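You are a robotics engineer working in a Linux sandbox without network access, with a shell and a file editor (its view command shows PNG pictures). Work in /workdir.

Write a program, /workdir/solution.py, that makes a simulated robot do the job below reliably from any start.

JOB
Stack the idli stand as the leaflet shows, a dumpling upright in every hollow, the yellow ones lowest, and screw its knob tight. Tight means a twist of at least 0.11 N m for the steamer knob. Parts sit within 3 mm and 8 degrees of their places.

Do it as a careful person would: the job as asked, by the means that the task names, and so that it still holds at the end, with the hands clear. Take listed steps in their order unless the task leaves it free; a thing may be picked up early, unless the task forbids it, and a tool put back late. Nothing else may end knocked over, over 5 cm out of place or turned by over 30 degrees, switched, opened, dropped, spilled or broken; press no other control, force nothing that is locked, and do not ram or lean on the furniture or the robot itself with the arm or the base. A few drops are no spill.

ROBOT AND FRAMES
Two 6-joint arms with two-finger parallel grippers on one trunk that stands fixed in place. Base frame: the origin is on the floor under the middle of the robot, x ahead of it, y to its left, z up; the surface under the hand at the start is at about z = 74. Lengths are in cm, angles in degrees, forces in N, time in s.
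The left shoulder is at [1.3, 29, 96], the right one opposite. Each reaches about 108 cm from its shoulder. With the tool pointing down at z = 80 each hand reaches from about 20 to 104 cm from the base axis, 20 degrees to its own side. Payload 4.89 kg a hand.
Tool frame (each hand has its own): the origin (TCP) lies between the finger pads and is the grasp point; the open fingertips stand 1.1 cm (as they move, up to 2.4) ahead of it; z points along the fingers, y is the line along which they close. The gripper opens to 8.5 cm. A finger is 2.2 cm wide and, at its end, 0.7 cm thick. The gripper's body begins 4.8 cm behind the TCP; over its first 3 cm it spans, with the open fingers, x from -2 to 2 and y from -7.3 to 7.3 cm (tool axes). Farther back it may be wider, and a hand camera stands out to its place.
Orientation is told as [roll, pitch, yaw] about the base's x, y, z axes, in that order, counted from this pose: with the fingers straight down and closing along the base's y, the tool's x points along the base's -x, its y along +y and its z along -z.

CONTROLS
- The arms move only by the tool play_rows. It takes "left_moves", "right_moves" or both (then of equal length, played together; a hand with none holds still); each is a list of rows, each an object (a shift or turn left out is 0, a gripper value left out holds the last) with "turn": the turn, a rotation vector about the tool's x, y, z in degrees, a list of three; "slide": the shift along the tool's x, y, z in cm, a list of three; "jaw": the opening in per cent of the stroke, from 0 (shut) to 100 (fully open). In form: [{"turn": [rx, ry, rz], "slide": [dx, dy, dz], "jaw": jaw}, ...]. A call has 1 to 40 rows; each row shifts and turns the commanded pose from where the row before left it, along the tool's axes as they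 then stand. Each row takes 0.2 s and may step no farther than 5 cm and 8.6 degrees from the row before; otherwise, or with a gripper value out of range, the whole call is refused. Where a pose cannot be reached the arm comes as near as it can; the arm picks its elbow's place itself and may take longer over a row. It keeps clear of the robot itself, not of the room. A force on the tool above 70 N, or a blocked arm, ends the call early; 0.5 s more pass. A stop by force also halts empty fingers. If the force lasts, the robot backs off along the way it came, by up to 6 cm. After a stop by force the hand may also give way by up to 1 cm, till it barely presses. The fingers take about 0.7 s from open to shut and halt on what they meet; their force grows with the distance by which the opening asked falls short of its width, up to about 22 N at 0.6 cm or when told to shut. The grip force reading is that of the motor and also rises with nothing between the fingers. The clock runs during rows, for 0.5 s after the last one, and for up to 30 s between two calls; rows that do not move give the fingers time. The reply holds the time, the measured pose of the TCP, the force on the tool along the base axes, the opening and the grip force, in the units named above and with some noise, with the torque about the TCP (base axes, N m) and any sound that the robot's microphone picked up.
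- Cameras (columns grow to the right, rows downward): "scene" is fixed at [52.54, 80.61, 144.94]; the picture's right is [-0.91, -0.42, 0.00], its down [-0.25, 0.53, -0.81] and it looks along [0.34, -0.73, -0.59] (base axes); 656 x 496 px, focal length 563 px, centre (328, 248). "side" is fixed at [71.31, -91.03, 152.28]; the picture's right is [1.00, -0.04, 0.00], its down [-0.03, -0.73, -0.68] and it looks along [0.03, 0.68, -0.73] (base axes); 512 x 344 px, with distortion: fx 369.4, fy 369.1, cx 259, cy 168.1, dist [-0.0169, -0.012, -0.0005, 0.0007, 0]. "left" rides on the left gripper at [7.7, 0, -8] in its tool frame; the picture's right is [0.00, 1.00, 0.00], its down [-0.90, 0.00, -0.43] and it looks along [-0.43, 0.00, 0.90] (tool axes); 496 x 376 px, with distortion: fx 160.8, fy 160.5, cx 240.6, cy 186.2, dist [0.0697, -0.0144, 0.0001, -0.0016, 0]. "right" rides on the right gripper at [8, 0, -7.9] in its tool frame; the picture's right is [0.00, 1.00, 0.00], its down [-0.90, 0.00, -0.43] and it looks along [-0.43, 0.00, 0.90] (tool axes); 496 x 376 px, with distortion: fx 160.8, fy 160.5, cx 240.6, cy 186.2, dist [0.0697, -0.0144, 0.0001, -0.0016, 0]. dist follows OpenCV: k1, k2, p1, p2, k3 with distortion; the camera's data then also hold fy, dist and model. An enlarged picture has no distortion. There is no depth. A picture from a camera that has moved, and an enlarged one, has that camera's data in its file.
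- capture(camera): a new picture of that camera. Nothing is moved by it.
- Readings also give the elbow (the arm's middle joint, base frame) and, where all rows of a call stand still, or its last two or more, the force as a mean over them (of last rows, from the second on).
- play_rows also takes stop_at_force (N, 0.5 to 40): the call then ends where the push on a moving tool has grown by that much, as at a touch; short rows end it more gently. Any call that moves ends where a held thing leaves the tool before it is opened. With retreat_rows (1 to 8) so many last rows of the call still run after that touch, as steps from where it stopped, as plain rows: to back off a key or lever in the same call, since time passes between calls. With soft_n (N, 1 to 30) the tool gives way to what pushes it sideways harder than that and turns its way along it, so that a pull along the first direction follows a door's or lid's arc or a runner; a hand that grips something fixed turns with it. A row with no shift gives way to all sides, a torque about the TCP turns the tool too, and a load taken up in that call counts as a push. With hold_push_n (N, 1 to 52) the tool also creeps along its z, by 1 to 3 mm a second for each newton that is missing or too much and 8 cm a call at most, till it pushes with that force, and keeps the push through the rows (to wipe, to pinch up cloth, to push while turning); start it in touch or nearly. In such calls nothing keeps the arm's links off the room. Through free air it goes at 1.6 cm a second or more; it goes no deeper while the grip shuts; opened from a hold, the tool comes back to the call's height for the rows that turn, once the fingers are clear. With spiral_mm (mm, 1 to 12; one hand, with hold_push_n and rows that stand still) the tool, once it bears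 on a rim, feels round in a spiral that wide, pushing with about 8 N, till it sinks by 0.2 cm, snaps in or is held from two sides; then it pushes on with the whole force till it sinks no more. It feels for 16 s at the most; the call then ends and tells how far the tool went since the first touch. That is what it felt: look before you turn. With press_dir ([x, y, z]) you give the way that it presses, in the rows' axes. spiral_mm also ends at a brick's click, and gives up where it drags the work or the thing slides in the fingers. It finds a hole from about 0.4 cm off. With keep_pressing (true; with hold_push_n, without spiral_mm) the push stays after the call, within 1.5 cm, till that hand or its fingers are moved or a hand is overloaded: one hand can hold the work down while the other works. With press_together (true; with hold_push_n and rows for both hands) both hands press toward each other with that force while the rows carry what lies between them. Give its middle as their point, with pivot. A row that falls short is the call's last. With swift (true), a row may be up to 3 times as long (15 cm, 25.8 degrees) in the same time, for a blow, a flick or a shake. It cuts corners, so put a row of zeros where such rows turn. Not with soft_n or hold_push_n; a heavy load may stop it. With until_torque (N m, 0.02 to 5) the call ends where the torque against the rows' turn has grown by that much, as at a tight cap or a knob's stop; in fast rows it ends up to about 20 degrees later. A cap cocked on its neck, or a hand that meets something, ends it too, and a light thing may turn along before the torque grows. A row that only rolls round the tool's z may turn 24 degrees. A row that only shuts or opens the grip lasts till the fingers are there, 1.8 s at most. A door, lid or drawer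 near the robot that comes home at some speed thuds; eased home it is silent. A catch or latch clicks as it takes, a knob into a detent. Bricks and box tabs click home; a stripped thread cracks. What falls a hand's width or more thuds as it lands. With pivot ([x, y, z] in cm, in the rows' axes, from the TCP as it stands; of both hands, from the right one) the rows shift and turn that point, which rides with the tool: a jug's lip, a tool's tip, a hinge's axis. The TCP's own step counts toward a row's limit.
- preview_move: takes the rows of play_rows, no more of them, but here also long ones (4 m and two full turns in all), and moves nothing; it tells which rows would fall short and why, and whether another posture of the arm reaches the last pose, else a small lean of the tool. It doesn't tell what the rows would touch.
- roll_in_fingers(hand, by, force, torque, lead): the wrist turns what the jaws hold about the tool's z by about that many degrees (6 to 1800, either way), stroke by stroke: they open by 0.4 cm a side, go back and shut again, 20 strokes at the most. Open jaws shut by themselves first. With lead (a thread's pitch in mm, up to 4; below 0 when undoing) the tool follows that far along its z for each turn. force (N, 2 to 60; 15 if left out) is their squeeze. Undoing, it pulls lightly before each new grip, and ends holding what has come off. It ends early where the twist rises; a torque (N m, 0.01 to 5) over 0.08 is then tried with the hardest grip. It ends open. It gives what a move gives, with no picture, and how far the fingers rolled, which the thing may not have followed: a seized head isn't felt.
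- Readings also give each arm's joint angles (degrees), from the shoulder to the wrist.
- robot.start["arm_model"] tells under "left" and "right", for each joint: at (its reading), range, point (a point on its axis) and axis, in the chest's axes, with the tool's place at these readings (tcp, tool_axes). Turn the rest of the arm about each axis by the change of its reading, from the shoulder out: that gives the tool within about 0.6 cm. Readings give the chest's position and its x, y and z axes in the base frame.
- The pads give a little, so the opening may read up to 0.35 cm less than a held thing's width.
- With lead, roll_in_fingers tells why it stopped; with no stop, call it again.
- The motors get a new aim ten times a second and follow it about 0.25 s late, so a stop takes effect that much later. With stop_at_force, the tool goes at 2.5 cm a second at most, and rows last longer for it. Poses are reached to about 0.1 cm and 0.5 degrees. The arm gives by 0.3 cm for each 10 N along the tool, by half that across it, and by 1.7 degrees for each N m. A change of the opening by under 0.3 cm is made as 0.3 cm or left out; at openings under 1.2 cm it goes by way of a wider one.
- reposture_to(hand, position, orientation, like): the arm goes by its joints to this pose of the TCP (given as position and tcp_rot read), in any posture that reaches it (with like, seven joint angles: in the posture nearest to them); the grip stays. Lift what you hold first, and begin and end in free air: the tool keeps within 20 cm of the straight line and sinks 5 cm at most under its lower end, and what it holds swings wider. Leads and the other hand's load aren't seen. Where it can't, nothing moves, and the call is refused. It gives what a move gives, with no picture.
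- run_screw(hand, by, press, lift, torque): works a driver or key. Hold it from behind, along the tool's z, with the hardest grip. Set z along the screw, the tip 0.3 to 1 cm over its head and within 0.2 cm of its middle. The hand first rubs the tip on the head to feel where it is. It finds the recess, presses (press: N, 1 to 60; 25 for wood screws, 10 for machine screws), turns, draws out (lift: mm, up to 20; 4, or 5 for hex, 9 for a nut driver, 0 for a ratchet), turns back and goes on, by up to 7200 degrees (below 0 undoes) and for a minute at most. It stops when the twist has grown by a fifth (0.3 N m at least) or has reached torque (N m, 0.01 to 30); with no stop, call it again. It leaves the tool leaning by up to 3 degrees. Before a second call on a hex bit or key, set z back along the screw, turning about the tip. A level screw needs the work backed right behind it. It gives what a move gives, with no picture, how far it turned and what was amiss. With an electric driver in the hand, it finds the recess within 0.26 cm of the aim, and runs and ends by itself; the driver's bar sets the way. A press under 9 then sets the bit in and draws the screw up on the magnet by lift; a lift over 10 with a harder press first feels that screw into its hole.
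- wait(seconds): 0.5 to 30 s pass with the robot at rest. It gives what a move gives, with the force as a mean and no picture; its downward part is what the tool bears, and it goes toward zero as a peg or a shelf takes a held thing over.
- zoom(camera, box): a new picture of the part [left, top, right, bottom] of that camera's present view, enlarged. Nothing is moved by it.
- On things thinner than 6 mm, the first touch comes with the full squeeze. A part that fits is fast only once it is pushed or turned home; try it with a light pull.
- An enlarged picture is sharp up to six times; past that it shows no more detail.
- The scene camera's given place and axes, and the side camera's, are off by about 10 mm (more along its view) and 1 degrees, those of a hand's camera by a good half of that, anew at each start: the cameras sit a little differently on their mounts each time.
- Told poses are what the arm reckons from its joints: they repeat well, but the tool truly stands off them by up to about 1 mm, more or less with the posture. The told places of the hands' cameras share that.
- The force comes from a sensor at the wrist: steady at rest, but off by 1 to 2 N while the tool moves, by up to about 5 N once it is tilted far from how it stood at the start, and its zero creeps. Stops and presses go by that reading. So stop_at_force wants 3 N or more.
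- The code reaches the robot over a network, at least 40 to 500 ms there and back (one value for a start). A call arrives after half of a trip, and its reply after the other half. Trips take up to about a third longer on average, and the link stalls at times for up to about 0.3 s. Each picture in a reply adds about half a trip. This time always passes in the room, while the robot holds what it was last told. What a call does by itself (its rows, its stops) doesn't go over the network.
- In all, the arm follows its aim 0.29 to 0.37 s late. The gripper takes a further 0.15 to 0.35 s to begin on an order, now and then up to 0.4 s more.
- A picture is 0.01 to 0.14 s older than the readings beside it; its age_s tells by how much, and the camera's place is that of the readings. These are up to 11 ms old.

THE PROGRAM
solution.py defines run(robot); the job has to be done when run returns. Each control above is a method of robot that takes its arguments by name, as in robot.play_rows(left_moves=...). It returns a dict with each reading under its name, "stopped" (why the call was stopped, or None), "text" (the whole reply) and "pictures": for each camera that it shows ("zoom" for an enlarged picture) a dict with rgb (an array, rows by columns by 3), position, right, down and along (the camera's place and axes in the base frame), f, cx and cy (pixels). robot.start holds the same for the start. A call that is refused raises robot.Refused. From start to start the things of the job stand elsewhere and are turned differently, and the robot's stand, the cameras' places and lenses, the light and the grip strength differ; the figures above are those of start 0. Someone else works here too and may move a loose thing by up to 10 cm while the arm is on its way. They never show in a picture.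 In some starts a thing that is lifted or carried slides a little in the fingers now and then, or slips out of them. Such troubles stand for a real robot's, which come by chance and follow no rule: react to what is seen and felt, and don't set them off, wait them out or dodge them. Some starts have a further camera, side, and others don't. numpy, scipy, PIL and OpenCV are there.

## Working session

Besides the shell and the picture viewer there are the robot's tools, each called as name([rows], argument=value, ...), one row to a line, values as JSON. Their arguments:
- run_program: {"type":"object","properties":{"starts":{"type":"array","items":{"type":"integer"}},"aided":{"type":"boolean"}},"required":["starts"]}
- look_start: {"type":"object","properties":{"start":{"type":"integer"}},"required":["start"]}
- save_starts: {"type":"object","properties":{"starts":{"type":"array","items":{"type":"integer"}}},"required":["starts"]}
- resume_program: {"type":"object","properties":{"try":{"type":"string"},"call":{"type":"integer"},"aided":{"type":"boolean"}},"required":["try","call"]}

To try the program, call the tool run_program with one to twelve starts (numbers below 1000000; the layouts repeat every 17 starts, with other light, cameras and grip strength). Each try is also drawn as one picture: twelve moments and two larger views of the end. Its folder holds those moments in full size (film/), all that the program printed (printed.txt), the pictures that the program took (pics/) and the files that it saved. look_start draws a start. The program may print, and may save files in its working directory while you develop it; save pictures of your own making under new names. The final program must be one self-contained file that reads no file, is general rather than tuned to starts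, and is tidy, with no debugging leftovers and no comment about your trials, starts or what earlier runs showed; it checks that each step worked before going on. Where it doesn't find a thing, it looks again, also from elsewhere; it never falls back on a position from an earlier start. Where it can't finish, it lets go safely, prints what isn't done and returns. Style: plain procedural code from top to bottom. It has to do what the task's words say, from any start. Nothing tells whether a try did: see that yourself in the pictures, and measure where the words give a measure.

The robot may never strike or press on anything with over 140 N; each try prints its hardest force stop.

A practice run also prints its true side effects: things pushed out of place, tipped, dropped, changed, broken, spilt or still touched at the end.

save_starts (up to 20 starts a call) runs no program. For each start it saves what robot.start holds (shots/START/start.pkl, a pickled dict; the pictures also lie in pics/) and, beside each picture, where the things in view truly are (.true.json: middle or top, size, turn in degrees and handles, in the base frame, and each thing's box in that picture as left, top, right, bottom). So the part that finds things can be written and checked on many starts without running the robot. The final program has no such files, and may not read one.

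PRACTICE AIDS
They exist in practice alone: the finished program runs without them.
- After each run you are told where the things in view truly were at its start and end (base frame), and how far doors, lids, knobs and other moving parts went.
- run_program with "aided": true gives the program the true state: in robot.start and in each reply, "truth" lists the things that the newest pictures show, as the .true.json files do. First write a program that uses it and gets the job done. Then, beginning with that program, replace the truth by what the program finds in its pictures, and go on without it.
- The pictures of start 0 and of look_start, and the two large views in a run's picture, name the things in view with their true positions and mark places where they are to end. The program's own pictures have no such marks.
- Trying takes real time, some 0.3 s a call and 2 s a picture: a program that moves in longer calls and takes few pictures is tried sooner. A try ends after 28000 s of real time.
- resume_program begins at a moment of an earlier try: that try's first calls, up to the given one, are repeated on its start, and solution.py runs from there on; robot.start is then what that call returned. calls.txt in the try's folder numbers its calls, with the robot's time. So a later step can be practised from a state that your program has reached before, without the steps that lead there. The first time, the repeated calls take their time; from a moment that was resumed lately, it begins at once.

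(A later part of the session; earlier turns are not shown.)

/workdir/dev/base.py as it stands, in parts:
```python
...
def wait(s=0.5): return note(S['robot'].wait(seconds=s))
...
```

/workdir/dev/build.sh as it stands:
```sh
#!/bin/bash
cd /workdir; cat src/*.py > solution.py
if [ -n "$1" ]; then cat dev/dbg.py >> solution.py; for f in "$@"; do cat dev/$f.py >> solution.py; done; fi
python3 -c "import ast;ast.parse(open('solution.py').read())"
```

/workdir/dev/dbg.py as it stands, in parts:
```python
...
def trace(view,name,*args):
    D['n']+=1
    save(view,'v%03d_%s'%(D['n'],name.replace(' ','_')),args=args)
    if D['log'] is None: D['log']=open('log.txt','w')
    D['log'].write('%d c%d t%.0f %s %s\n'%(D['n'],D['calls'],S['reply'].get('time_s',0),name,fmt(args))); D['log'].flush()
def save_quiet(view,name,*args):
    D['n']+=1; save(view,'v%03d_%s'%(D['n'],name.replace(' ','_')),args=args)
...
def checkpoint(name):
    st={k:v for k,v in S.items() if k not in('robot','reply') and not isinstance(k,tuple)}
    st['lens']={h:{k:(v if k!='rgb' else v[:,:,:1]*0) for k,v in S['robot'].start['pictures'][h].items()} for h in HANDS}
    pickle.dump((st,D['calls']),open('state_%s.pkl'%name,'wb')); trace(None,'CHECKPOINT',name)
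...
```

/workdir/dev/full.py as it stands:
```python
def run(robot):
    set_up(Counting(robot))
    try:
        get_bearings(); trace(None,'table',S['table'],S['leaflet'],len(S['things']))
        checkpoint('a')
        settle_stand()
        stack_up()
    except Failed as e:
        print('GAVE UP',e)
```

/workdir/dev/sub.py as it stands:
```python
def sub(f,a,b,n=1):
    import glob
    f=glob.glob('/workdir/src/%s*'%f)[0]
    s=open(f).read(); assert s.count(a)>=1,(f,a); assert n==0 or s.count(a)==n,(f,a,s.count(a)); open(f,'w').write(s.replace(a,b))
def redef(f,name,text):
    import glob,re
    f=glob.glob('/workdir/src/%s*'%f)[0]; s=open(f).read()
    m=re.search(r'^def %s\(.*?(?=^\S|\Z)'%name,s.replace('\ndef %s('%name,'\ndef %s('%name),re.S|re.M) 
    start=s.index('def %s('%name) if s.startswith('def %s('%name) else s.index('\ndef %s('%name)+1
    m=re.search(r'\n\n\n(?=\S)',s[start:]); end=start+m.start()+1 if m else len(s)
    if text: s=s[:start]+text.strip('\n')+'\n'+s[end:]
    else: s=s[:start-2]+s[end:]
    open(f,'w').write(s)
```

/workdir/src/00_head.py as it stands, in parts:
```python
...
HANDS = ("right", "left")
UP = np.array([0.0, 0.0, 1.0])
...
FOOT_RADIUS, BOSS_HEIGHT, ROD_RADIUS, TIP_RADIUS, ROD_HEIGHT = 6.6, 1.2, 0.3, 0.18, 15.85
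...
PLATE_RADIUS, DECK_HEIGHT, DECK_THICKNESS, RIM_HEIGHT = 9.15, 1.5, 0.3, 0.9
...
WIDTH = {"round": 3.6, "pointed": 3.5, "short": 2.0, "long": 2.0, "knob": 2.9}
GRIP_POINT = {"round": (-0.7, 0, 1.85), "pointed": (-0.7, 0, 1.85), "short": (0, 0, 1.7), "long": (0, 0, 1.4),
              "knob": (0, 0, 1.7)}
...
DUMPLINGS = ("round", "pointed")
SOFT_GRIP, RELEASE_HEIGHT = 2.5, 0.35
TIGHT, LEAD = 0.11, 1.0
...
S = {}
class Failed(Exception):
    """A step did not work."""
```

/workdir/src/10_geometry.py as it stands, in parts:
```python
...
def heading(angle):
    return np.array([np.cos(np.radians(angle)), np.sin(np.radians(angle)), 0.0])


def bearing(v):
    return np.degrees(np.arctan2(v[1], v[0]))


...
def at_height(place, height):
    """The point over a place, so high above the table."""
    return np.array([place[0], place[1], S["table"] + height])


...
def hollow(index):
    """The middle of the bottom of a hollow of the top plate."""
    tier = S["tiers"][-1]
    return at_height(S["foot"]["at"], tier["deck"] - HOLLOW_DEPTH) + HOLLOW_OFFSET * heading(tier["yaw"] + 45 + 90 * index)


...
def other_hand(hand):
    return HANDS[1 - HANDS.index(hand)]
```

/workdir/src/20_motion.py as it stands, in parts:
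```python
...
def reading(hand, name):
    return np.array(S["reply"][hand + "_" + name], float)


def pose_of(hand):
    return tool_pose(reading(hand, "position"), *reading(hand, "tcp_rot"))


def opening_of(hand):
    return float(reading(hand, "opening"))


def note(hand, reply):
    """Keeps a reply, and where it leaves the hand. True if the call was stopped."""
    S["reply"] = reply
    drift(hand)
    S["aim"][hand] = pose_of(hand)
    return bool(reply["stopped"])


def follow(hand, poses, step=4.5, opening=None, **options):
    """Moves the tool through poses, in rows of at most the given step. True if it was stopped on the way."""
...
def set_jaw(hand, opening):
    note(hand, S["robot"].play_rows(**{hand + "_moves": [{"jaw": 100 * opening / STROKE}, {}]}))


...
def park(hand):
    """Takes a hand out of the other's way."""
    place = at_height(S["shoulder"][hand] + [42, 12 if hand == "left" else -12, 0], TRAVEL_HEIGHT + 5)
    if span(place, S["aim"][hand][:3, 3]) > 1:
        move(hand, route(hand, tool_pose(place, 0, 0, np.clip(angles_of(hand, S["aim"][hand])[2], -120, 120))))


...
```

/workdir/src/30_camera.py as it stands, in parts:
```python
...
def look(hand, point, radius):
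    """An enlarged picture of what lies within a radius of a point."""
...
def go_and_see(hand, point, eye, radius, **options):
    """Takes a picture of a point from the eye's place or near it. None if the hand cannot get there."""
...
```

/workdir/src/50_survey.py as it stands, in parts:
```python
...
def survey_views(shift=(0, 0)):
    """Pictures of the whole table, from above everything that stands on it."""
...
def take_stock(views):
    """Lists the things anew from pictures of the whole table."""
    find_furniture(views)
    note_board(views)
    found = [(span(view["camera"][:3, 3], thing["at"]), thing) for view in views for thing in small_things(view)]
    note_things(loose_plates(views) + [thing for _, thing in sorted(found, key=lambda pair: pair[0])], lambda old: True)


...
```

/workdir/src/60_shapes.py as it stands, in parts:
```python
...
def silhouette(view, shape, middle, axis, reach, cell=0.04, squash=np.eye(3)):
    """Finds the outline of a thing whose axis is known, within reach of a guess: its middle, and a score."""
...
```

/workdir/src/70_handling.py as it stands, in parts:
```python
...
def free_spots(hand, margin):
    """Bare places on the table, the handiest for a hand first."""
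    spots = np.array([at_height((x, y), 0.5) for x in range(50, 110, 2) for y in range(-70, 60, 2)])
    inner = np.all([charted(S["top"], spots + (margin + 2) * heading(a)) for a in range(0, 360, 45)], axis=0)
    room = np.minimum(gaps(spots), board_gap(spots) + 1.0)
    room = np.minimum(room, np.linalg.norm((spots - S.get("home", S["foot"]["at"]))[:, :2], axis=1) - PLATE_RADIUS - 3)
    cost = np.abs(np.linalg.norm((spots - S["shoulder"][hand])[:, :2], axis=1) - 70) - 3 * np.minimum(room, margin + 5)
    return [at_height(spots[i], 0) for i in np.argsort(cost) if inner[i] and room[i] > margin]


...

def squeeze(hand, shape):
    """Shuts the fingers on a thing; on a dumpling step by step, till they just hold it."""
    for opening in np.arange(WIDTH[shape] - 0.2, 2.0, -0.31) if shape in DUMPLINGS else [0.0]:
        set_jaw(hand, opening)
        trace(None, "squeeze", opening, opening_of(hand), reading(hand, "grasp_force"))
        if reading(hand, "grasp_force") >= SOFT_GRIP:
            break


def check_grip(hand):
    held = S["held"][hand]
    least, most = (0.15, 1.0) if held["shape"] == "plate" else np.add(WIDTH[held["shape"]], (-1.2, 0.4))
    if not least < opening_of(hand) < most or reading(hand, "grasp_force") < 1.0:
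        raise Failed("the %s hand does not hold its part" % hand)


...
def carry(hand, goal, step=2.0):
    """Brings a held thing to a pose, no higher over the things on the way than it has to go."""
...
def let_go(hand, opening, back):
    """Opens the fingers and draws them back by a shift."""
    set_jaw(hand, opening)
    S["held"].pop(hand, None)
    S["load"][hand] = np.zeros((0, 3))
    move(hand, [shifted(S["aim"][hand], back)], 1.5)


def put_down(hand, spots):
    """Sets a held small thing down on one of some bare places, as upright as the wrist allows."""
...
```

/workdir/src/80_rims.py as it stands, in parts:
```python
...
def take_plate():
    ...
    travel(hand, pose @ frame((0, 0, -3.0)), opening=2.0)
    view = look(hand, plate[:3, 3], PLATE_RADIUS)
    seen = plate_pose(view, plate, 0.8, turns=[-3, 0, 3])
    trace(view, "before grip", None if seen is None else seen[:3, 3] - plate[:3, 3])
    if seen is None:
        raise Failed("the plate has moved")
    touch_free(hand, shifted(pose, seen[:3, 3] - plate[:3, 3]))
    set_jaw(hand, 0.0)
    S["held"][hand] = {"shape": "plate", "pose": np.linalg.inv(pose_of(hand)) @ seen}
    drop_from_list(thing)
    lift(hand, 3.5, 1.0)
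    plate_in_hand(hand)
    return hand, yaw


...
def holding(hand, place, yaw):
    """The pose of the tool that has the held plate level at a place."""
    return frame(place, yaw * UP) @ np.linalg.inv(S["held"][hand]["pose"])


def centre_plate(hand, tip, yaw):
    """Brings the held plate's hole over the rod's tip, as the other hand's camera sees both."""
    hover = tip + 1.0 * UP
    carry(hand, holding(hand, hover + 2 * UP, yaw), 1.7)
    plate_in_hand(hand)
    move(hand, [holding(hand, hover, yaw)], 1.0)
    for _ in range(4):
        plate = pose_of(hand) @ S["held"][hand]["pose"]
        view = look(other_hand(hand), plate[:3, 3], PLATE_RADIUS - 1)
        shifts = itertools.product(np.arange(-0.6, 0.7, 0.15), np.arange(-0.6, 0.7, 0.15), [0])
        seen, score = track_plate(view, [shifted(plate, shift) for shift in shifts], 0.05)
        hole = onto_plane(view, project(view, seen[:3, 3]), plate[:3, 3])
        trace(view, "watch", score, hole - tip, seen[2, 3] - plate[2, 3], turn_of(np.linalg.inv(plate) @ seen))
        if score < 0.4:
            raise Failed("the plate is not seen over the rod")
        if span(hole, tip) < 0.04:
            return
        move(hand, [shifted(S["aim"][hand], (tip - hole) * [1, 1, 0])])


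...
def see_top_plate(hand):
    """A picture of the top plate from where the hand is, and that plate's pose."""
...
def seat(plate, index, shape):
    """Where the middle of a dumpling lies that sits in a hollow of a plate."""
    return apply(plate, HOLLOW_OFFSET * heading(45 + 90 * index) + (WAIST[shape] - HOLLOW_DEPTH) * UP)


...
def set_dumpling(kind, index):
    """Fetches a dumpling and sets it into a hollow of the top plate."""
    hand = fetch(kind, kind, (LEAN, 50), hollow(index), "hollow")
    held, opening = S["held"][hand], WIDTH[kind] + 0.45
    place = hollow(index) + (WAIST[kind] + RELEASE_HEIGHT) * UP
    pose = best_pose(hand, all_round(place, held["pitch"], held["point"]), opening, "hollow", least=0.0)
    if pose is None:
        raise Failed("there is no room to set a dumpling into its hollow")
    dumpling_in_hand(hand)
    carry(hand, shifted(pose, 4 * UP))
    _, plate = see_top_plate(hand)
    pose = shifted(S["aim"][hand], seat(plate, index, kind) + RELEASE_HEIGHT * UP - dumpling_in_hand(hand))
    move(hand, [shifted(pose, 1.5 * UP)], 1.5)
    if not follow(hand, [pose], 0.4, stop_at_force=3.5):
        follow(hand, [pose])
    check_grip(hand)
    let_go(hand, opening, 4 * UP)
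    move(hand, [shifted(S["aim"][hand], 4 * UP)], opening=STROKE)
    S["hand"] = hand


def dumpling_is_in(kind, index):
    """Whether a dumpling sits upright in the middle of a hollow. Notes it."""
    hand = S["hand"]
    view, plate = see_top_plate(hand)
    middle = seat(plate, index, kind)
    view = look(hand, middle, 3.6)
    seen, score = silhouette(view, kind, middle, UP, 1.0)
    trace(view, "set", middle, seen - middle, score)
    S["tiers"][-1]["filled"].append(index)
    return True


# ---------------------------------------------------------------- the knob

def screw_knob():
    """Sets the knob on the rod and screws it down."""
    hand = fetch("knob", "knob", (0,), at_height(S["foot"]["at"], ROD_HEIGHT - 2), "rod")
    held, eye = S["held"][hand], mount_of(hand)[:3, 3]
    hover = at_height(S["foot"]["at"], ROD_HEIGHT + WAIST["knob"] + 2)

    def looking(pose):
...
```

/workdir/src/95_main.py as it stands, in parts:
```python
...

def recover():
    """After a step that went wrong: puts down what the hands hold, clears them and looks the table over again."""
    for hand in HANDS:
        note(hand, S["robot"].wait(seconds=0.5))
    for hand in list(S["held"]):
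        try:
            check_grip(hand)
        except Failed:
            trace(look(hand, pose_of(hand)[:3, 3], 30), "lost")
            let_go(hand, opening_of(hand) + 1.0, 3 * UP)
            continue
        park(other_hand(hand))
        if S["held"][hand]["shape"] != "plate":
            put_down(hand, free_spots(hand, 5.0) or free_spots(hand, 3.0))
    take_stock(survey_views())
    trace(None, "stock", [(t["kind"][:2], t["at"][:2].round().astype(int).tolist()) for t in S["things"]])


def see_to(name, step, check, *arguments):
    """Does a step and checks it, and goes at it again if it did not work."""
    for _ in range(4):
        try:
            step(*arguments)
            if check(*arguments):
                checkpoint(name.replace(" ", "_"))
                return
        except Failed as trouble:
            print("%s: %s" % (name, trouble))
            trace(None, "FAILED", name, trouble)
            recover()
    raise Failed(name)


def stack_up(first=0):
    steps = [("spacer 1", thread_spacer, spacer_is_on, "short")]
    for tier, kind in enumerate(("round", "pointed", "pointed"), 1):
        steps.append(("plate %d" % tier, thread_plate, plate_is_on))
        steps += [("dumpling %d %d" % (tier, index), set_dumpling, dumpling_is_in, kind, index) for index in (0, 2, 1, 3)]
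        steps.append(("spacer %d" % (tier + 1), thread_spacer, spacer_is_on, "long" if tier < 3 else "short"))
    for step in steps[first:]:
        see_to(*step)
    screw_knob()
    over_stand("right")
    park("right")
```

```bash
cd /workdir; tail -8 runs/021_start40/log.txt | cut -c1-260; echo; sed -n '/CHECKPOINT plate_1/,$p' runs/021_start34/log.txt | cut -c1-260 | head -70; awk '{print $3}' runs/021_start34/drift.txt | sort -n | awk '{a[NR]=$1}END{print a[int(NR/2)],a[int(NR*0.9)],a[NR]}'; tail -12 runs/021_start40/drift.txt
```

```text
12 c69 t133 over 3
13 c72 t140 stand [-0.01  0.02  0.  ] 0.97
14 c72 t140 settle [ 96.63 -11.82  74.15] [87.63 -9.82 74.15] [('spacer', array([78.97, -6.92, 75.65]))]
15 c78 t150 rests [79.02 -7.   75.65] [(0.89, 'short', 0, 1.4), (0.6, 'short', 0, 2.4), (0.53, 'long', 0, 3.3)]
17 c81 t160 sight short [0.07 0.07 0.  ] 0.91
18 c85 t165 squeeze 0.00 2.00 27.9
19 c86 t167 carry [5 5 5 7 7 7 7 7 7 7 7 7 6 6 7 7 7 7 7 7 7 7 7 7 7 5 5]
20 c87 t167 REPLY play_rows stopped in row 6 (left hand): the held thing left the tool; the comman [] [(8.53, 0.1, [0.5, 0.6, 0.0]), (0.0, 22.5, [-0.9, -0.5, 0.8])]

40 c127 t238 CHECKPOINT plate_1
44 c135 t254 fit round 0.018 0.82 [ 81.94 -19.44  75.36] 0.02 [(0.022, 39)]
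45 c137 t263 sight round [0.01 0.01 0.  ] 0.93
46 c141 t269 squeeze 3.40 3.44 0.6
47 c142 t269 REPLY play_rows stopped in row 2 (right hand): the held thing left the tool; the comma [] [(3.12, 0.1, [-1.4, 1.3, 1.5]), (1.99, 0.0, [-0.1, 0.3, -0.2])]
48 c142 t271 squeeze 3.09 3.12 0.1
49 c143 t271 REPLY play_rows stopped in row 2 (right hand): the held thing left the tool; the comma [] [(2.81, 0.0, [-1.6, 1.4, 1.7]), (1.99, 0.1, [-0.1, 0.1, -0.1])]
50 c143 t273 squeeze 2.78 2.81 0.0
51 c144 t274 squeeze 2.47 2.52 7.8
52 c145 t274 REPLY play_rows stopped in row 1 (right hand): the held thing left the tool; the comma [] [(2.52, 2.7, [-1.2, 1.4, 1.4]), (1.99, 0.1, [0.0, 0.4, -0.1])]
53 c145 t276 FAILED dumpling 1 0 the right hand was stopped in row 1 (right hand): the held thing left the tool; the commanded pose is now the measured one
54 c147 t278 carry [ 4  7  8  9 10 10 10 10 10 10  7  6  6  6  5]
55 c149 t282 REPLY play_rows stopped in row 5 (right hand): the force on the tool changed by as muc [] [(2.52, 2.2, [-1.8, 1.3, 1.6]), (1.99, 0.1, [0.2, 0.6, -0.5])]
56 c152 t288 put down 40.00 0.00 [66.    2.   73.97]
57 c174 t326 stock [('fo', [87, -7]), ('pl', [92, 19]), ('pl', [83, 36]), ('kn', [91, -38]), ('po', [84, -58]), ('po', [90, -44]), ('po', [90, -26]), ('po', [101, -36]), ('sp', [60, -15]), ('ro', [98, -29]), ('po', [96, -22]), ('po', [64, -57]), ('po', [75, -1
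61 c182 t344 fit round 0.040 10.87 [66.03  1.94 75.37] -0.12 [(0.04, 93)]
62 c185 t358 sight round [0.24 0.32 0.  ] 0.57
63 c189 t364 squeeze 3.40 3.40 0.4
64 c190 t365 squeeze 3.09 3.12 2.2
65 c191 t367 squeeze 2.78 2.92 4.7
66 c192 t368 carry [6 6 5 5]
67 c197 t375 put down 25.85 0.65 [66.    6.   73.97]
71 c206 t394 fit round 0.039 34.41 [66.22  5.97 75.28] -0.39 [(0.04, 146)]
72 c209 t405 sight round [-0.13  0.07  0.  ] 0.65
73 c213 t411 squeeze 3.40 3.40 0.3
74 c214 t412 squeeze 3.09 3.12 2.1
75 c215 t415 squeeze 2.78 2.76 0.1
76 c216 t417 squeeze 2.47 2.68 5.4
77 c217 t418 carry [6 6 6 6 6 6 6 6 6 5 5]
78 c222 t427 put down 29.32 2.60 [66.    6.   73.97]
82 c231 t446 fit round 0.044 80.62 [64.91  4.54 74.96] -0.83 [(0.044, 79)]
83 c233 t454 sight round [-0.12 -0.05  0.  ] 0.73
84 c237 t460 squeeze 3.40 3.48 0.7
85 c238 t462 squeeze 3.09 2.95 2.0
86 c239 t464 squeeze 2.78 3.24 0.0
87 c240 t464 REPLY play_rows stopped in row 1 (right hand): the held thing left the tool; the comma [] [(2.56, 2.5, [1.5, -1.3, 1.4]), (4.75, 0.1, [0.0, 0.5, 0.0])]
88 c240 t465 squeeze 2.47 2.56 2.5
89 c241 t466 carry [5 6 6 6 6 6 6 6 6 6 6 6 6 6 6 6 6 6 6 6 6 6 6 6 6 6 6 6 6 6 6 6 5]
90 c246 t479 put down -40.61 2.01 [66.    0.   73.97]
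94 c254 t493 fit round 0.045 92.56 [67.18  1.7  74.92] -0.83 [(0.047, 80)]
95 c256 t501 sight round [-0.03 -0.    0.  ] 0.50
96 c260 t505 REPLY play_rows stopped in row 2 (right hand): the held thing left the tool; the comma [] [(3.44, 0.1, [3.3, -2.0, 0.9]), (4.75, 0.1, [0.2, 0.8, -0.1])]
97 c260 t508 squeeze 3.40 3.44 0.1
98 c261 t510 squeeze 3.09 3.17 1.0
99 c262 t511 squeeze 2.78 2.81 3.3
100 c263 t513 carry [5 6 6 6 6 6 7 7 7 7 7 7 7 7 7 7 7 7 7 7 7 7 6 6 6 6 6 6 6 6 6 5]
101 c264 t513 REPLY play_rows stopped in row 1 (right hand): the held thing left the tool; the comma [] [(2.81, 2.8, [2.2, -2.2, 0.3]), (4.75, 0.1, [0.0, 0.9, -0.2])]
102 c264 t514 FAILED dumpling 1 0 the right hand was stopped in row 1 (right hand): the held thing left the tool; the commanded pose is now the measured one
103 c266 t516 carry [5 6 6 6 6 6 6 6 6 6 6 6 6 6 6 6 6 6 6 6 6 6 6 6 6 6 6 6 6 6 5 5]
104 c271 t529 put down -42.56 2.98 [66.    0.   73.97]
105 c293 t567 stock [('fo', [87, -7]), ('pl', [92, 19]), ('pl', [84, 36]), ('kn', [91, -38]), ('po', [84, -58]), ('po', [90, -44]), ('po', [90, -26]), ('po', [101, -36]), ('sp', [60, -16]), ('ro', [98, -29]), ('po', [96, -22]), ('po', [64, -57]), ('po', [74, -
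109 c301 t585 fit round 0.046 91.25 [66.07 -0.86 75.01] -0.75 [(0.047, 26)]
110 c303 t590 sight round [0.31 0.09 0.04] 0.47
111 c307 t596 squeeze 3.40 3.44 0.3
112 c308 t598 squeeze 3.09 3.17 1.1
113 c309 t600 squeeze 2.78 2.71 3.0
114 c310 t601 carry [5 6 6 6 6 6 6 6 7 7 7 7 7 7 6 6 6 6 6 6 6 6 6 6 6 6 5]
115 c315 t613 put down 46.25 1.97 [66.    0.   73.97]
119 c323 t629 fit round 0.045 91.21 [64.85 -0.44 75.21] -0.56 [(0.046, 83)]
120 c325 t637 sight round [ 0.21 -0.04  0.  ] 0.62
121 c329 t643 squeeze 3.40 3.44 0.3
122 c330 t645 squeeze 3.09 2.95 1.5
123 c331 t646 squeeze 2.78 2.88 2.3
124 c332 t646 REPLY play_rows stopped in row 2 (right hand): the held thing left the tool; the comma [] [(3.4, 0.9, [-1.4, 0.8, 1.9]), (8.52, 0.0, [-0.1, 1.0, 0.2])]
125 c332 t649 squeeze 2.47 3.40 0.9
126 c333 t649 REPLY play_rows stopped in row 2 (right hand): the held thing left the tool; the comma [] [(2.21, 0.3, [-1.4, 1.1, 1.9]), (8.52, 0.2, [0.1, 1.0, -0.1])]
127 c333 t651 squeeze 2.16 2.21 0.3
128 c334 t652 FAILED dumpling 1 0 the right hand does not hold its part
129 c337 t655 lost 
130 c361 t695 stock [('fo', [87, -7]), ('pl', [92, 19]), ('pl', [84, 36]), ('kn', [91, -38]), ('po', [84, -58]), ('po', [90, -44]), ('po', [90, -26]), ('po', [101, -36]), ('sp', [60, -15]), ('ro', [98, -29]), ('po', [96, -22]), ('po', [64, -57]), ('po', [75, -
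0.08 0.18 4.35
71 right 0.33 0.42 [-0.05 -0.03  0.32] follow move travel
73 right 0.07 0.45 [-0.06  0.01  0.03] follow move travel
75 right 0.05 0.19 [-0.04 -0.03 -0.02] follow move travel
77 right 0.04 0.16 [-0.02 -0.01 -0.03] follow move travel
79 right 0.15 0.10 [-0.05 -0.03 -0.14] follow move park
80 left 0.27 0.22 [0.14 0.12 0.2 ] follow move travel
82 left 0.05 0.14 [-0.   -0.01  0.05] follow move take
83 left 0.05 0.32 [-0.01 -0.02 -0.04] follow touch_free take
84 left 0.05 0.22 [-0.02 -0.02 -0.05] follow touch_free take
85 left 0.01 0.10 [ 0.01 -0.01  0.  ] set_jaw squeeze take
86 left 0.05 0.14 [0.02 0.01 0.04] follow move take
87 left 44.80 34.92 [41.29 -2.97 17.11] follow move carry
```

```bash
cd /workdir; python3 - <<'E'
exec(open('/workdir/dev/sub.py').read())
sub('00','''"round": (-0.7, 0, 1.85), "pointed": (-0.7, 0, 1.85)''','''"round": (-0.4, 0, 1.45), "pointed": (-0.45, 0, 1.5)''')
sub('00','SOFT_GRIP, RELEASE_HEIGHT = 2.5, 0.35','SOFT_GRIP, RELEASE_HEIGHT = 1.5, 0.6')
redef('70','squeeze','''
def squeeze(hand, shape):
    """Shuts the fingers on a thing; on a dumpling step by step, till they just hold it."""
    for opening in WIDTH[shape] - np.array([0.2, 0.51, 0.82]) if shape in DUMPLINGS else [0.0]:
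        set_jaw(hand, opening)
        trace(None, "squeeze", opening, opening_of(hand), reading(hand, "grasp_force"))
        if reading(hand, "grasp_force") >= SOFT_GRIP:
            break
''')
sub('80','S["held"][hand], WIDTH[kind] + 0.45','S["held"][hand], WIDTH[kind] + 0.4')
sub('70','''    cost = np.abs(np.linalg.norm((spots - S["shoulder"][hand])[:, :2], axis=1) - 70) - 3 * np.minimum(room, margin + 5)
''','''    reach, way = (np.linalg.norm((spots - place)[:, :2], axis=1) for place in (S["shoulder"][hand], S["aim"][hand][:3, 3]))
    cost = np.abs(reach - 70) + 0.5 * way - 3 * np.minimum(room, margin + 4)
''')
sub('80','''    S["held"][hand] = {"shape": "plate", "pose": np.linalg.inv(pose_of(hand)) @ seen}''','''    S["held"][hand] = {"shape": "plate", "pose": np.linalg.inv(pose_of(hand)) @ seen, "from": seen}''')
sub('80','''def centre_plate(''','''def put_plate_back(hand):
    """Lays the held plate down where it was taken from."""
    plate = S["held"][hand]["from"]
    carry(hand, holding(hand, plate[:3, 3] + 3 * UP, bearing(plate[:3, 0])), 1.7)
    follow(hand, [holding(hand, plate[:3, 3], bearing(plate[:3, 0]))], 0.5, stop_at_force=6.0)
    let_go(hand, 2.0, -3.5 * S["aim"][hand][:3, 2])


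def centre_plate(''')
redef('80','dumpling_is_in','''
def dumpling_is_in(kind, index):
    """Whether a dumpling sits upright in the middle of a hollow. Notes it."""
    hand = S["hand"]
    view, plate = see_top_plate(hand)
    middle = seat(plate, index, kind)
    view = look(hand, middle, 3.6)
    seen, score = silhouette(view, kind, middle, UP, 1.0)
    trace(view, "set", middle, seen - middle, score)
    if score < 0.3:
        return False
    S["tiers"][-1]["filled"].append(index)
    if len(S["tiers"][-1]["filled"]) in (2, 4):
        deck = plate[:3, 3]
        save_quiet(go_and_see(hand, deck, at_height(deck, ROD_HEIGHT + 20), PLATE_RADIUS + 0.5), "tier top", plate, kind)
        for turn in (-50, 50):
            eye = deck + 24 * heading(bearing(S["shoulder"][hand] - deck) + turn) + 22 * UP
            save_quiet(go_and_see(hand, deck, eye, PLATE_RADIUS, pitches=(-15, -30, 0)), "tier side", plate, kind)
    return True
''')
redef('95','recover','''
def recover():
    """After a step that went wrong: puts down what the hands hold, clears them and looks the table over again."""
    for hand in HANDS:
        note(hand, S["robot"].wait(seconds=0.5))
    for hand in list(S["held"]):
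        try:
            check_grip(hand)
        except Failed:
            trace(look(hand, pose_of(hand)[:3, 3], 30), "lost")
            let_go(hand, opening_of(hand) + 1.0, 3 * UP)
            continue
        park(other_hand(hand))
        if S["held"][hand]["shape"] == "plate":
            put_plate_back(hand)
        else:
            put_down(hand, free_spots(hand, 5.0) or free_spots(hand, 3.0))
    take_stock(survey_views())
    trace(None, "stock", [(t["kind"][:2], t["at"][:2].round().astype(int).tolist()) for t in S["things"]])
''')
redef('95','see_to','''
def see_to(name, step, check, *arguments):
    """Does a step and checks it, and goes at it again if it did not work."""
    for attempt in range(6):
        try:
            if attempt:
                recover()
            step(*arguments)
            if check(*arguments):
                checkpoint(name.replace(" ", "_"))
                return
        except Failed as trouble:
            print("%s: %s" % (name, trouble))
            trace(None, "FAILED", name, trouble)
    raise Failed(name)
''')
sub('95','''    steps = [("spacer 1", thread_spacer, spacer_is_on, "short")]''','''    steps = [("room", settle_stand, lambda: True), ("spacer 1", thread_spacer, spacer_is_on, "short")]''')
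E
sed -i '/settle_stand()/d' dev/full.py; dev/build.sh full
```

```text
(no output)
```

run_program(starts=[40,34])

```text
start 40: the program ran to its end; ended at 1532 s after 881 calls; force stops 0; side effects: steam knob is still touched; picture: runs/022_start40/film.png
truly, at the start (base frame, cm): steamer foot middle [96.7, -11.8, 81.9], turned 169.0 degrees; short spacer middle [84.4, -3.5, 75.0], turned 81.0 degrees; steamer plate middle [72.0, 7.0, 75.2], turned -90.0 degrees; round dumpling middle [72.7, -22.2, 75.5], turned -135.0 degrees; round dumpling middle [73.3, -67.1, 75.5], turned -49.0 degrees; round dumpling middle [94.9, -33.5, 75.5], turned -180.0 degrees; round dumpling middle [89.6, -25.1, 75.5], turned 123.0 degrees; long spacer middle [63.9, -6.4, 76.2], turned 174.0 degrees; steamer plate middle [76.7, 29.4, 75.2], turned -75.0 degrees; pointed dumpling middle [68.6, -43.7, 76.8], turned 60.0 degrees; pointed dumpling middle [70.2, -15.8, 75.8], turned -77.0 degrees; pointed dumpling middle [96.0, -56.8, 75.8], turned 98.0 degrees; pointed dumpling middle [82.5, -59.8, 75.8], turned -38.0 degrees; long spacer middle [64.5, -22.3, 76.2], turned 97.0 degrees; steamer plate middle [92.0, 14.0, 75.2], turned -50.0 degrees; pointed dumpling middle [77.4, -16.2, 75.8], turned 82.0 degrees
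truly, at the end (base frame, cm): steamer foot middle [87.6, -9.9, 81.9], turned 169.0 degrees; short spacer middle [87.6, -9.9, 76.2], turned 153.0 degrees; steamer plate middle [87.6, -9.9, 77.2], turned -90.0 degrees; round dumpling middle [91.2, -13.5, 77.8], turned 91.0 degrees; round dumpling middle [91.3, -6.2, 77.8], turned 172.0 degrees; round dumpling middle [83.9, -13.6, 77.8], turned 148.0 degrees; round dumpling middle [83.9, -6.2, 77.8], turned 131.0 degrees; long spacer middle [87.6, -9.8, 79.7], turned -126.0 degrees; steamer plate middle [87.6, -9.9, 86.6], turned -92.0 degrees; pointed dumpling middle [84.0, -6.2, 87.5], turned 119.0 degrees; pointed dumpling middle [91.1, -13.9, 82.8], turned 90.0 degrees; pointed dumpling middle [83.8, -13.8, 87.5], turned 118.0 degrees; pointed dumpling middle [91.5, -6.4, 87.5], turned 41.0 degrees; long spacer middle [87.6, -9.9, 84.4], turned 177.0 degrees; steamer plate middle [87.7, -9.9, 81.9], turned -92.0 degrees; pointed dumpling middle [84.1, -6.1, 82.8], turned -122.0 degrees
dumpling 1 1: the right hand does not hold its part
dumpling 2 3: the right hand does not hold its part
GAVE UP the rod is out of reach

start 34: the program ran to its end; ended at 1152 s after 612 calls; force stops 0; side effects: steam dumpling00 broken; steam dumpling01 broken; steam dumpling02 broken; steam dumpling03 broken; picture: runs/022_start34/film.png
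truly, at the start (base frame, cm): steamer foot middle [86.6, -7.2, 81.9], turned 18.0 degrees; short spacer middle [70.5, -18.5, 75.0], turned -94.0 degrees; steamer plate middle [72.0, 12.0, 75.2], turned -90.0 degrees; round dumpling middle [98.2, -28.6, 75.5], turned 39.0 degrees; round dumpling middle [72.6, -57.6, 75.5], turned 130.0 degrees; round dumpling middle [81.9, -19.3, 75.5], turned 109.0 degrees; round dumpling middle [65.6, -43.8, 76.5], turned -2.0 degrees; long spacer middle [68.5, -12.4, 76.2], turned -59.0 degrees; steamer plate middle [83.3, 35.9, 75.2], turned -42.0 degrees; pointed dumpling middle [63.9, -57.3, 75.8], turned -39.0 degrees; pointed dumpling middle [74.4, -10.6, 75.8], turned 70.0 degrees; pointed dumpling middle [89.9, -43.9, 75.8], turned 61.0 degrees; pointed dumpling middle [96.1, -21.8, 75.8], turned -81.0 degrees; long spacer middle [74.6, -5.1, 76.2], turned -52.0 degrees; steamer plate middle [92.0, 19.0, 75.2], turned -50.0 degrees; pointed dumpling middle [100.6, -35.7, 75.8], turned 7.0 degrees
truly, at the end (base frame, cm): steamer foot middle [86.1, -7.5, 81.9], turned 19.0 degrees; short spacer middle [86.0, -7.5, 76.2], turned -147.0 degrees; steamer plate middle [86.1, -7.5, 77.2], turned -90.0 degrees; round dumpling middle [64.1, -2.9, 75.4], turned 16.0 degrees; round dumpling middle [82.3, -11.4, 77.8], turned -111.0 degrees; round dumpling middle [82.0, -19.2, 75.5], turned 111.0 degrees; round dumpling middle [89.6, -3.9, 77.8], turned 67.0 degrees; long spacer middle [68.5, -12.4, 76.2], turned -59.0 degrees; steamer plate middle [83.3, 35.9, 75.2], turned -42.0 degrees; pointed dumpling middle [63.9, -57.3, 75.8], turned -39.0 degrees; pointed dumpling middle [74.4, -10.6, 75.8], turned 70.0 degrees;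 pointed dumpling middle [89.9, -43.9, 75.8], turned 61.0 degrees; pointed dumpling middle [96.1, -21.8, 75.8], turned -81.0 degrees; long spacer middle [74.6, -5.1, 76.2], turned -52.0 degrees; steamer plate middle [92.0, 19.0, 75.2], turned -50.0 degrees; pointed dumpling middle [100.6, -35.7, 75.8], turned 7.0 degrees
dumpling 1 0: the right hand does not hold its part
dumpling 1 0: the right hand met something: stopped in row 3 (right hand): the force on the tool changed by as much as was asked; the commanded pose now lies on the row's line, as far along as the tool got
dumpling 1 0: the right hand does not hold its part
dumpling 1 0: the right hand does not hold its part
dumpling 1 0: the right hand met something: stopped in row 3 (right hand): the force on the tool changed by as much as was asked; the commanded pose now lies on the row's line, as far along as the tool got
dumpling 1 1: there is no room to grip a round
dumpling 1 1: the right hand met something: stopped in row 3 (right hand): the force on the tool changed by as much as was asked; the commanded pose now lies on the row's line, as far along as the tool got
dumpling 1 1: a dumpling is not where it was seen
dumpling 1 1: the right hand met something: stopped in row 3 (right hand): the force on the tool changed by as much as was asked; the commanded pose now lies on the row's line, as far along as the tool got
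dumpling 1 1: there is no room to grip a round
dumpling 1 1: the right hand met something: stopped in row 3 (right hand): the force on the tool changed by as much as was asked; the commanded pose now lies on the row's line, as far along as the tool got
GAVE UP dumpling 1 1
```

```bash
cd /workdir; sed -n '/CHECKPOINT plate_1/,$p' runs/022_start34/log.txt | grep -v stock | cut -c1-200 | head -48; echo; grep -E 'squeeze|FAILED|REPLY| set |held dump' runs/022_start40/log.txt | sed 's/REPLY play_rows stopped in//' | cut -c1-150 | sed -n '1,200p' | awk '/squeeze/{printf "%s %s/%s; ",$5,$6,$7; next}{print}' | cut -c1-220
```

```text
39 c121 t232 CHECKPOINT plate_1
43 c129 t248 fit round 0.014 0.71 [ 81.9  -19.4   75.28] -0.04 [(0.022, 37)]
44 c131 t258 sight round [0.05 0.02 0.  ] 0.93
45 c135 t263 REPLY play_rows stopped in row 2 (right hand): the held thing left the tool; the comma [] [(3.44, 0.0, [-1.2, 1.4, 0.6]), (1.99, 0.1, [0.1, 0.5, -0.1])]
46 c135 t265 squeeze 3.40 3.44 0.0
47 c136 t265 REPLY play_rows stopped in row 2 (right hand): the held thing left the tool; the comma [] [(3.12, 0.1, [-1.3, 1.4, 0.7]), (1.99, 0.0, [-0.1, 0.5, 0.1])]
48 c136 t266 squeeze 3.09 3.12 0.1
49 c137 t266 REPLY play_rows stopped in row 2 (right hand): the held thing left the tool; the comma [] [(2.88, 1.1, [-1.6, 1.4, 1.0]), (1.99, 0.0, [-0.2, 0.3, 0.0])]
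50 c137 t268 squeeze 2.78 2.88 1.1
51 c138 t270 FAILED dumpling 1 0 the right hand does not hold its part
52 c141 t272 lost 
57 c173 t331 fit round 0.038 92.82 [ 81.93 -19.18  75.21] -0.54 [(0.039, 13)]
58 c176 t343 sight round [ 0.22 -0.11  0.  ] 0.61
59 c178 t345 REPLY play_rows stopped in row 3 (right hand): the force on the tool changed by as muc [] [(5.33, 0.0, [-0.8, 0.6, -0.7]), (8.52, 0.0, [0.1, 0.4, 0.0])]
60 c178 t347 FAILED dumpling 1 0 the right hand met something: stopped in row 3 (right hand): the force on the tool changed by as much as was asked; the commanded pose now lies on the row's line, as f
65 c210 t405 fit round 0.016 0.34 [ 98.24 -28.68  75.3 ] -0.02 [(0.026, 175)]
66 c212 t412 sight round [ 0.02 -0.06  0.  ] 0.92
67 c216 t416 REPLY play_rows stopped in row 2 (right hand): the held thing left the tool; the comma [] [(3.4, 0.0, [0.7, -0.5, -0.3]), (8.52, 0.1, [0.0, 0.9, -0.9])]
68 c216 t418 squeeze 3.40 3.40 0.0
69 c217 t418 REPLY play_rows stopped in row 2 (right hand): the held thing left the tool; the comma [] [(3.17, 0.2, [0.4, -0.3, 0.0]), (8.52, 0.1, [0.1, 0.8, -1.0])]
70 c217 t420 squeeze 3.09 3.17 0.2
71 c218 t421 squeeze 2.78 2.83 2.9
72 c219 t423 carry [ 5  6  9 10 10  9  8  6  9 10 10  9  9  9 10 10 10 10  8  5  5  5  5]
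73 c224 t435 put down 25.00 0.00 [66.   -2.   73.96]
77 c232 t450 fit round 0.033 102.48 [66.08 -1.91 75.23] -0.54 [(0.033, 81)]
78 c234 t457 sight round [-0.03  0.   -0.04] 0.75
79 c238 t461 REPLY play_rows stopped in row 2 (right hand): the held thing left the tool; the comma [] [(3.44, 0.3, [-0.6, 0.8, 1.0]), (8.52, 0.1, [-0.2, 1.0, -0.4])]
80 c238 t464 squeeze 3.40 3.44 0.3
81 c239 t465 squeeze 3.09 3.12 2.1
82 c240 t466 carry [5 8 7 6 6 6 6 6 6 6 6 6 6 6 6 6 6 6 6 6 6 6 6 6 6 6 6 6 5 5]
83 c245 t479 put down 50.00 12.04 [66.   -2.   73.96]
87 c253 t495 fit round 0.031 102.86 [66.04 -1.69 75.34] -0.43 [(0.035, 47)]
88 c255 t500 sight round [-0.01 -0.01  0.03] 0.60
89 c259 t506 squeeze 3.40 3.44 1.2
90 c260 t506 REPLY play_rows stopped in row 2 (right hand): the held thing left the tool; the comma [] [(3.12, 0.8, [2.3, -1.1, 3.4]), (8.52, 0.1, [-0.1, 0.4, -0.4])]
91 c260 t508 squeeze 3.09 3.12 0.8
92 c261 t508 REPLY play_rows stopped in row 2 (right hand): the held thing left the tool; the comma [] [(2.83, 0.0, [2.7, -2.0, 0.5]), (8.52, 0.1, [0.3, 0.5, -0.6])]
93 c261 t510 squeeze 2.78 2.83 0.0
94 c262 t512 FAILED dumpling 1 0 the right hand does not hold its part
95 c265 t514 lost 
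100 c297 t574 fit round 0.042 99.48 [63.99 -2.83 75.34] -0.43 [(0.044, 128)]
101 c299 t580 sight round [0.12 0.03 0.  ] 0.65
102 c303 t586 squeeze 3.40 3.40 0.1
103 c304 t586 REPLY play_rows stopped in row 2 (right hand): the held thing left the tool; the comma [] [(2.83, 2.8, [2.4, -2.2, 1.6]), (8.52, 0.0, [-0.7, 1.1, -0.2])]
104 c304 t589 squeeze 3.09 2.83 2.8
105 c305 t590 FAILED dumpling 1 0 the right hand does not hold its part
106 c308 t592 lost 
111 c340 t650 fit round 0.040 99.85 [64.25 -3.04 75.02] -0.74 [(0.044, 79)]

0.00 1.85/27.7; 0.00 2.00/27.7; 0.00 1.95/27.8; 41 c128 t241  row 6 (right hand): the force on the tool changed by as muc [] [(1.95, 27.6, [-0.2, 1.3, 0.9]), (3.2, 0.0, [-0.6, 0.1, 0.8])]
43 c130 t253  row 2 (right hand): the held thing left the tool; the comma [] [(0.6, 27.2, [0.5, 1.8, 0.0]), (3.2, 0.1, [-0.5, -0.2, 0.8])]
3.40 3.45/0.4; 3.09 3.25/1.9; 71 c185 t353 held dumpling [ 89.66 -25.1   77.82] [-0.01  0.09 -0.01] 0.55 3.25 1.6
74 c188 t358 held dumpling [83.95 -6.13 82.24] [-0.    0.09 -0.  ] 0.63 3.25 1.9
76 c196 t368 set [83.88 -6.34 77.61] [ 0.03  0.01 -0.  ] 0.80
3.40 3.48/0.8; 3.09 3.15/2.6; 3.40 3.45/0.3; 3.09 3.15/2.3; 3.40 3.45/0.6; 3.09 3.15/2.3; 103 c255 t480 held dumpling [65.15  4.73 77.72] [-0.   -0.03 -0.  ] 0.59 3.15 2.8
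106 c258 t487 held dumpling [ 91.36 -13.65  82.23] [-0.06  0.05 -0.05] 0.61 3.15 2.0
108 c266 t495 set [ 91.27 -13.58  77.52] [ 0.    0.06 -0.  ] 0.76
118 c286 t530  row 2 (right hand): the held thing left the tool; the comma [] [(2.85, 10.3, [0.7, 0.7, 2.2]), (2.0, 0.0, [-0.4, 0.0, 0.4])]
3.40 2.85/10.3; 120 c287 t533 FAILED dumpling 1 1 the right hand does not hold its part
3.40 3.45/0.6; 3.09 3.15/2.0; 3.40 3.45/0.6; 3.09 3.15/2.2; 139 c352 t641 held dumpling [ 90.03 -46.06  77.75] [0.02 0.08 0.02] 0.57 3.15 1.7
142 c355 t647 held dumpling [ 83.98 -13.59  82.13] [0.03 0.1  0.03] 0.61 3.15 2.3
144 c363 t656 set [ 83.96 -13.61  77.57] [ 0.02  0.02 -0.  ] 0.83
151 c377 t681  row 2 (right hand): the held thing left the tool; the comma [] [(3.75, 0.0, [2.0, 1.7, 0.6]), (8.47, 0.0, [0.4, -0.2, -0.2])]
3.40 3.75/0.0; 3.09 3.20/2.0; 154 c380 t686 held dumpling [ 73.36 -67.07  77.74] [0.02 0.06 0.02] 0.58 3.20 2.4
157 c384 t701 held dumpling [91.24 -6.29 82.26] [0.09 0.13 0.09] 0.61 3.20 2.0
159 c392 t710 set [91.26 -6.26 77.66] [0.03 0.03 0.  ] 0.82
0.00 1.85/27.5; 173 c419 t752  row 2 (right hand): the force on the tool changed by as muc [] [(1.85, 27.8, [-0.3, 1.6, 0.8]), (8.47, 0.0, [-0.4, -0.3, 0.2])]
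3.30 3.35/1.4; 2.99 3.12/3.2; 3.30 3.33/0.8; 2.99 3.15/2.1; 212 c501 t897 held dumpling [65.95  5.85 77.73] [-0.01  0.01 -0.01] 0.51 3.15 2.2
215 c505 t908 held dumpling [83.94 -6.23 86.8 ] [-0.18 -0.08 -0.17] 0.25 3.15 2.1
217 c513 t916 set [83.95 -6.35 82.22] [ 0.05 -0.06 -0.  ] 0.55
224 c527 t939  row 2 (right hand): the held thing left the tool; the comma [] [(3.33, 1.2, [-0.3, 0.8, 0.1]), (4.72, 0.0, [0.2, -0.2, -0.2])]
3.30 3.33/1.2; 2.99 3.08/3.1; 227 c530 t944 held dumpling [ 70.18 -15.94  77.73] [-0.01  0.06 -0.01] 0.49 3.08 2.9
230 c534 t957 held dumpling [ 91.19 -13.85  86.77] [-0.09  0.06 -0.08] 0.30 3.08 3.3
232 c542 t966 set [ 91.23 -13.68  82.21] [-0.08 -0.2   0.01] 0.51
242 c562 t998  row 2 (right hand): the held thing left the tool; the comma [] [(3.33, 0.8, [0.4, -0.6, 0.3]), (4.72, 0.1, [-0.2, 0.3, -0.1])]
3.30 3.33/0.8; 2.99 3.12/2.6; 245 c565 t1003 held dumpling [ 79.95 -38.22  78.68] [0.01 0.07 0.01] 0.50 3.12 2.8
248 c568 t1010 held dumpling [ 83.92 -13.56  86.82] [-0.03  0.15 -0.03] 0.37 3.12 2.3
250 c576 t1019 set [ 83.9  -13.48  82.2 ] [0.05 0.09 0.  ] 0.54
257 c590 t1046  row 2 (right hand): the held thing left the tool; the comma [] [(3.35, 1.6, [1.7, 2.0, 0.5]), (4.72, 0.1, [-0.2, 0.7, 0.0])]
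3.30 3.35/1.6; 259 c592 t1050 held dumpling [ 96.55 -39.47  77.75] [0.04 0.05 0.04] 0.46 3.33 1.3
261 c593 t1056 FAILED dumpling 2 3 the right hand does not hold its part
3.30 3.35/0.6; 2.99 3.12/3.0; 272 c639 t1135 held dumpling [66.11 -5.93 77.62] [0.04 0.08 0.04] 0.43 3.12 2.9
275 c642 t1140 held dumpling [91.46 -6.54 87.01] [-0.02  0.09 -0.02] 0.25 3.12 2.0
277 c650 t1149 set [91.5  -6.4  82.31] [ 0.13 -0.06 -0.  ] 0.54
0.00 2.00/27.6; 316 c729 t1285  row 2 (right hand): the held thing left the tool; the comma [] [(3.27, 0.2, [-0.2, -0.8, -0.4]), (1.95, 0.0, [0.9, -0.3, -0.1])]
3.30 3.27/0.2; 2.99 3.08/1.7; 319 c732 t1290 held dumpling [ 68.5  -43.82  78.77] [-0.01  0.08 -0.01] 0.46 3.08 2.0
322 c735 t1297 held dumpling [84.32 -6.19 91.34] [-0.28 -0.09 -0.27] 0.27 3.08 1.6
324 c743 t1306 set [84.01 -6.28 86.93] [-0.09  0.    0.  ] 0.61
3.30 3.35/0.6; 2.99 3.08/3.0; 333 c760 t1334 held dumpling [ 60.68 -44.07  77.75] [-0.01 -0.01 -0.01] 0.40 3.08 2.2
336 c763 t1342 held dumpling [ 91.13 -13.68  91.45] [-0.06  0.04 -0.06] 0.27 3.08 2.5
338 c771 t1350 set [ 91.16 -13.77  86.9 ] [-0.11 -0.11  0.  ] 0.49
3.30 3.35/0.9; 2.99 3.12/3.2; 350 c794 t1388 held dumpling [ 95.99 -56.93  77.62] [-0.    0.08 -0.  ] 0.48 3.08 3.0
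353 c797 t1396 held dumpling [ 83.71 -13.42  91.63] [-0.11 -0.09 -0.11] 0.38 3.08 2.7
355 c805 t1404 set [ 83.83 -13.5   86.89] [ 0.04 -0.27 -0.01] 0.58
3.30 3.35/1.0; 2.99 3.08/2.5; 364 c822 t1433 held dumpling [ 82.4  -59.95  77.63] [0.01 0.04 0.01] 0.49 3.08 2.5
367 c825 t1441 held dumpling [91.7  -6.49 91.63] [0.01 0.14 0.02] 0.35 3.08 2.8
369 c833 t1450 set [91.46 -6.44 86.99] [ 0.04 -0.01 -0.  ] 0.55
0.00 1.95/27.5; 0.00 2.88/28.5; 
```

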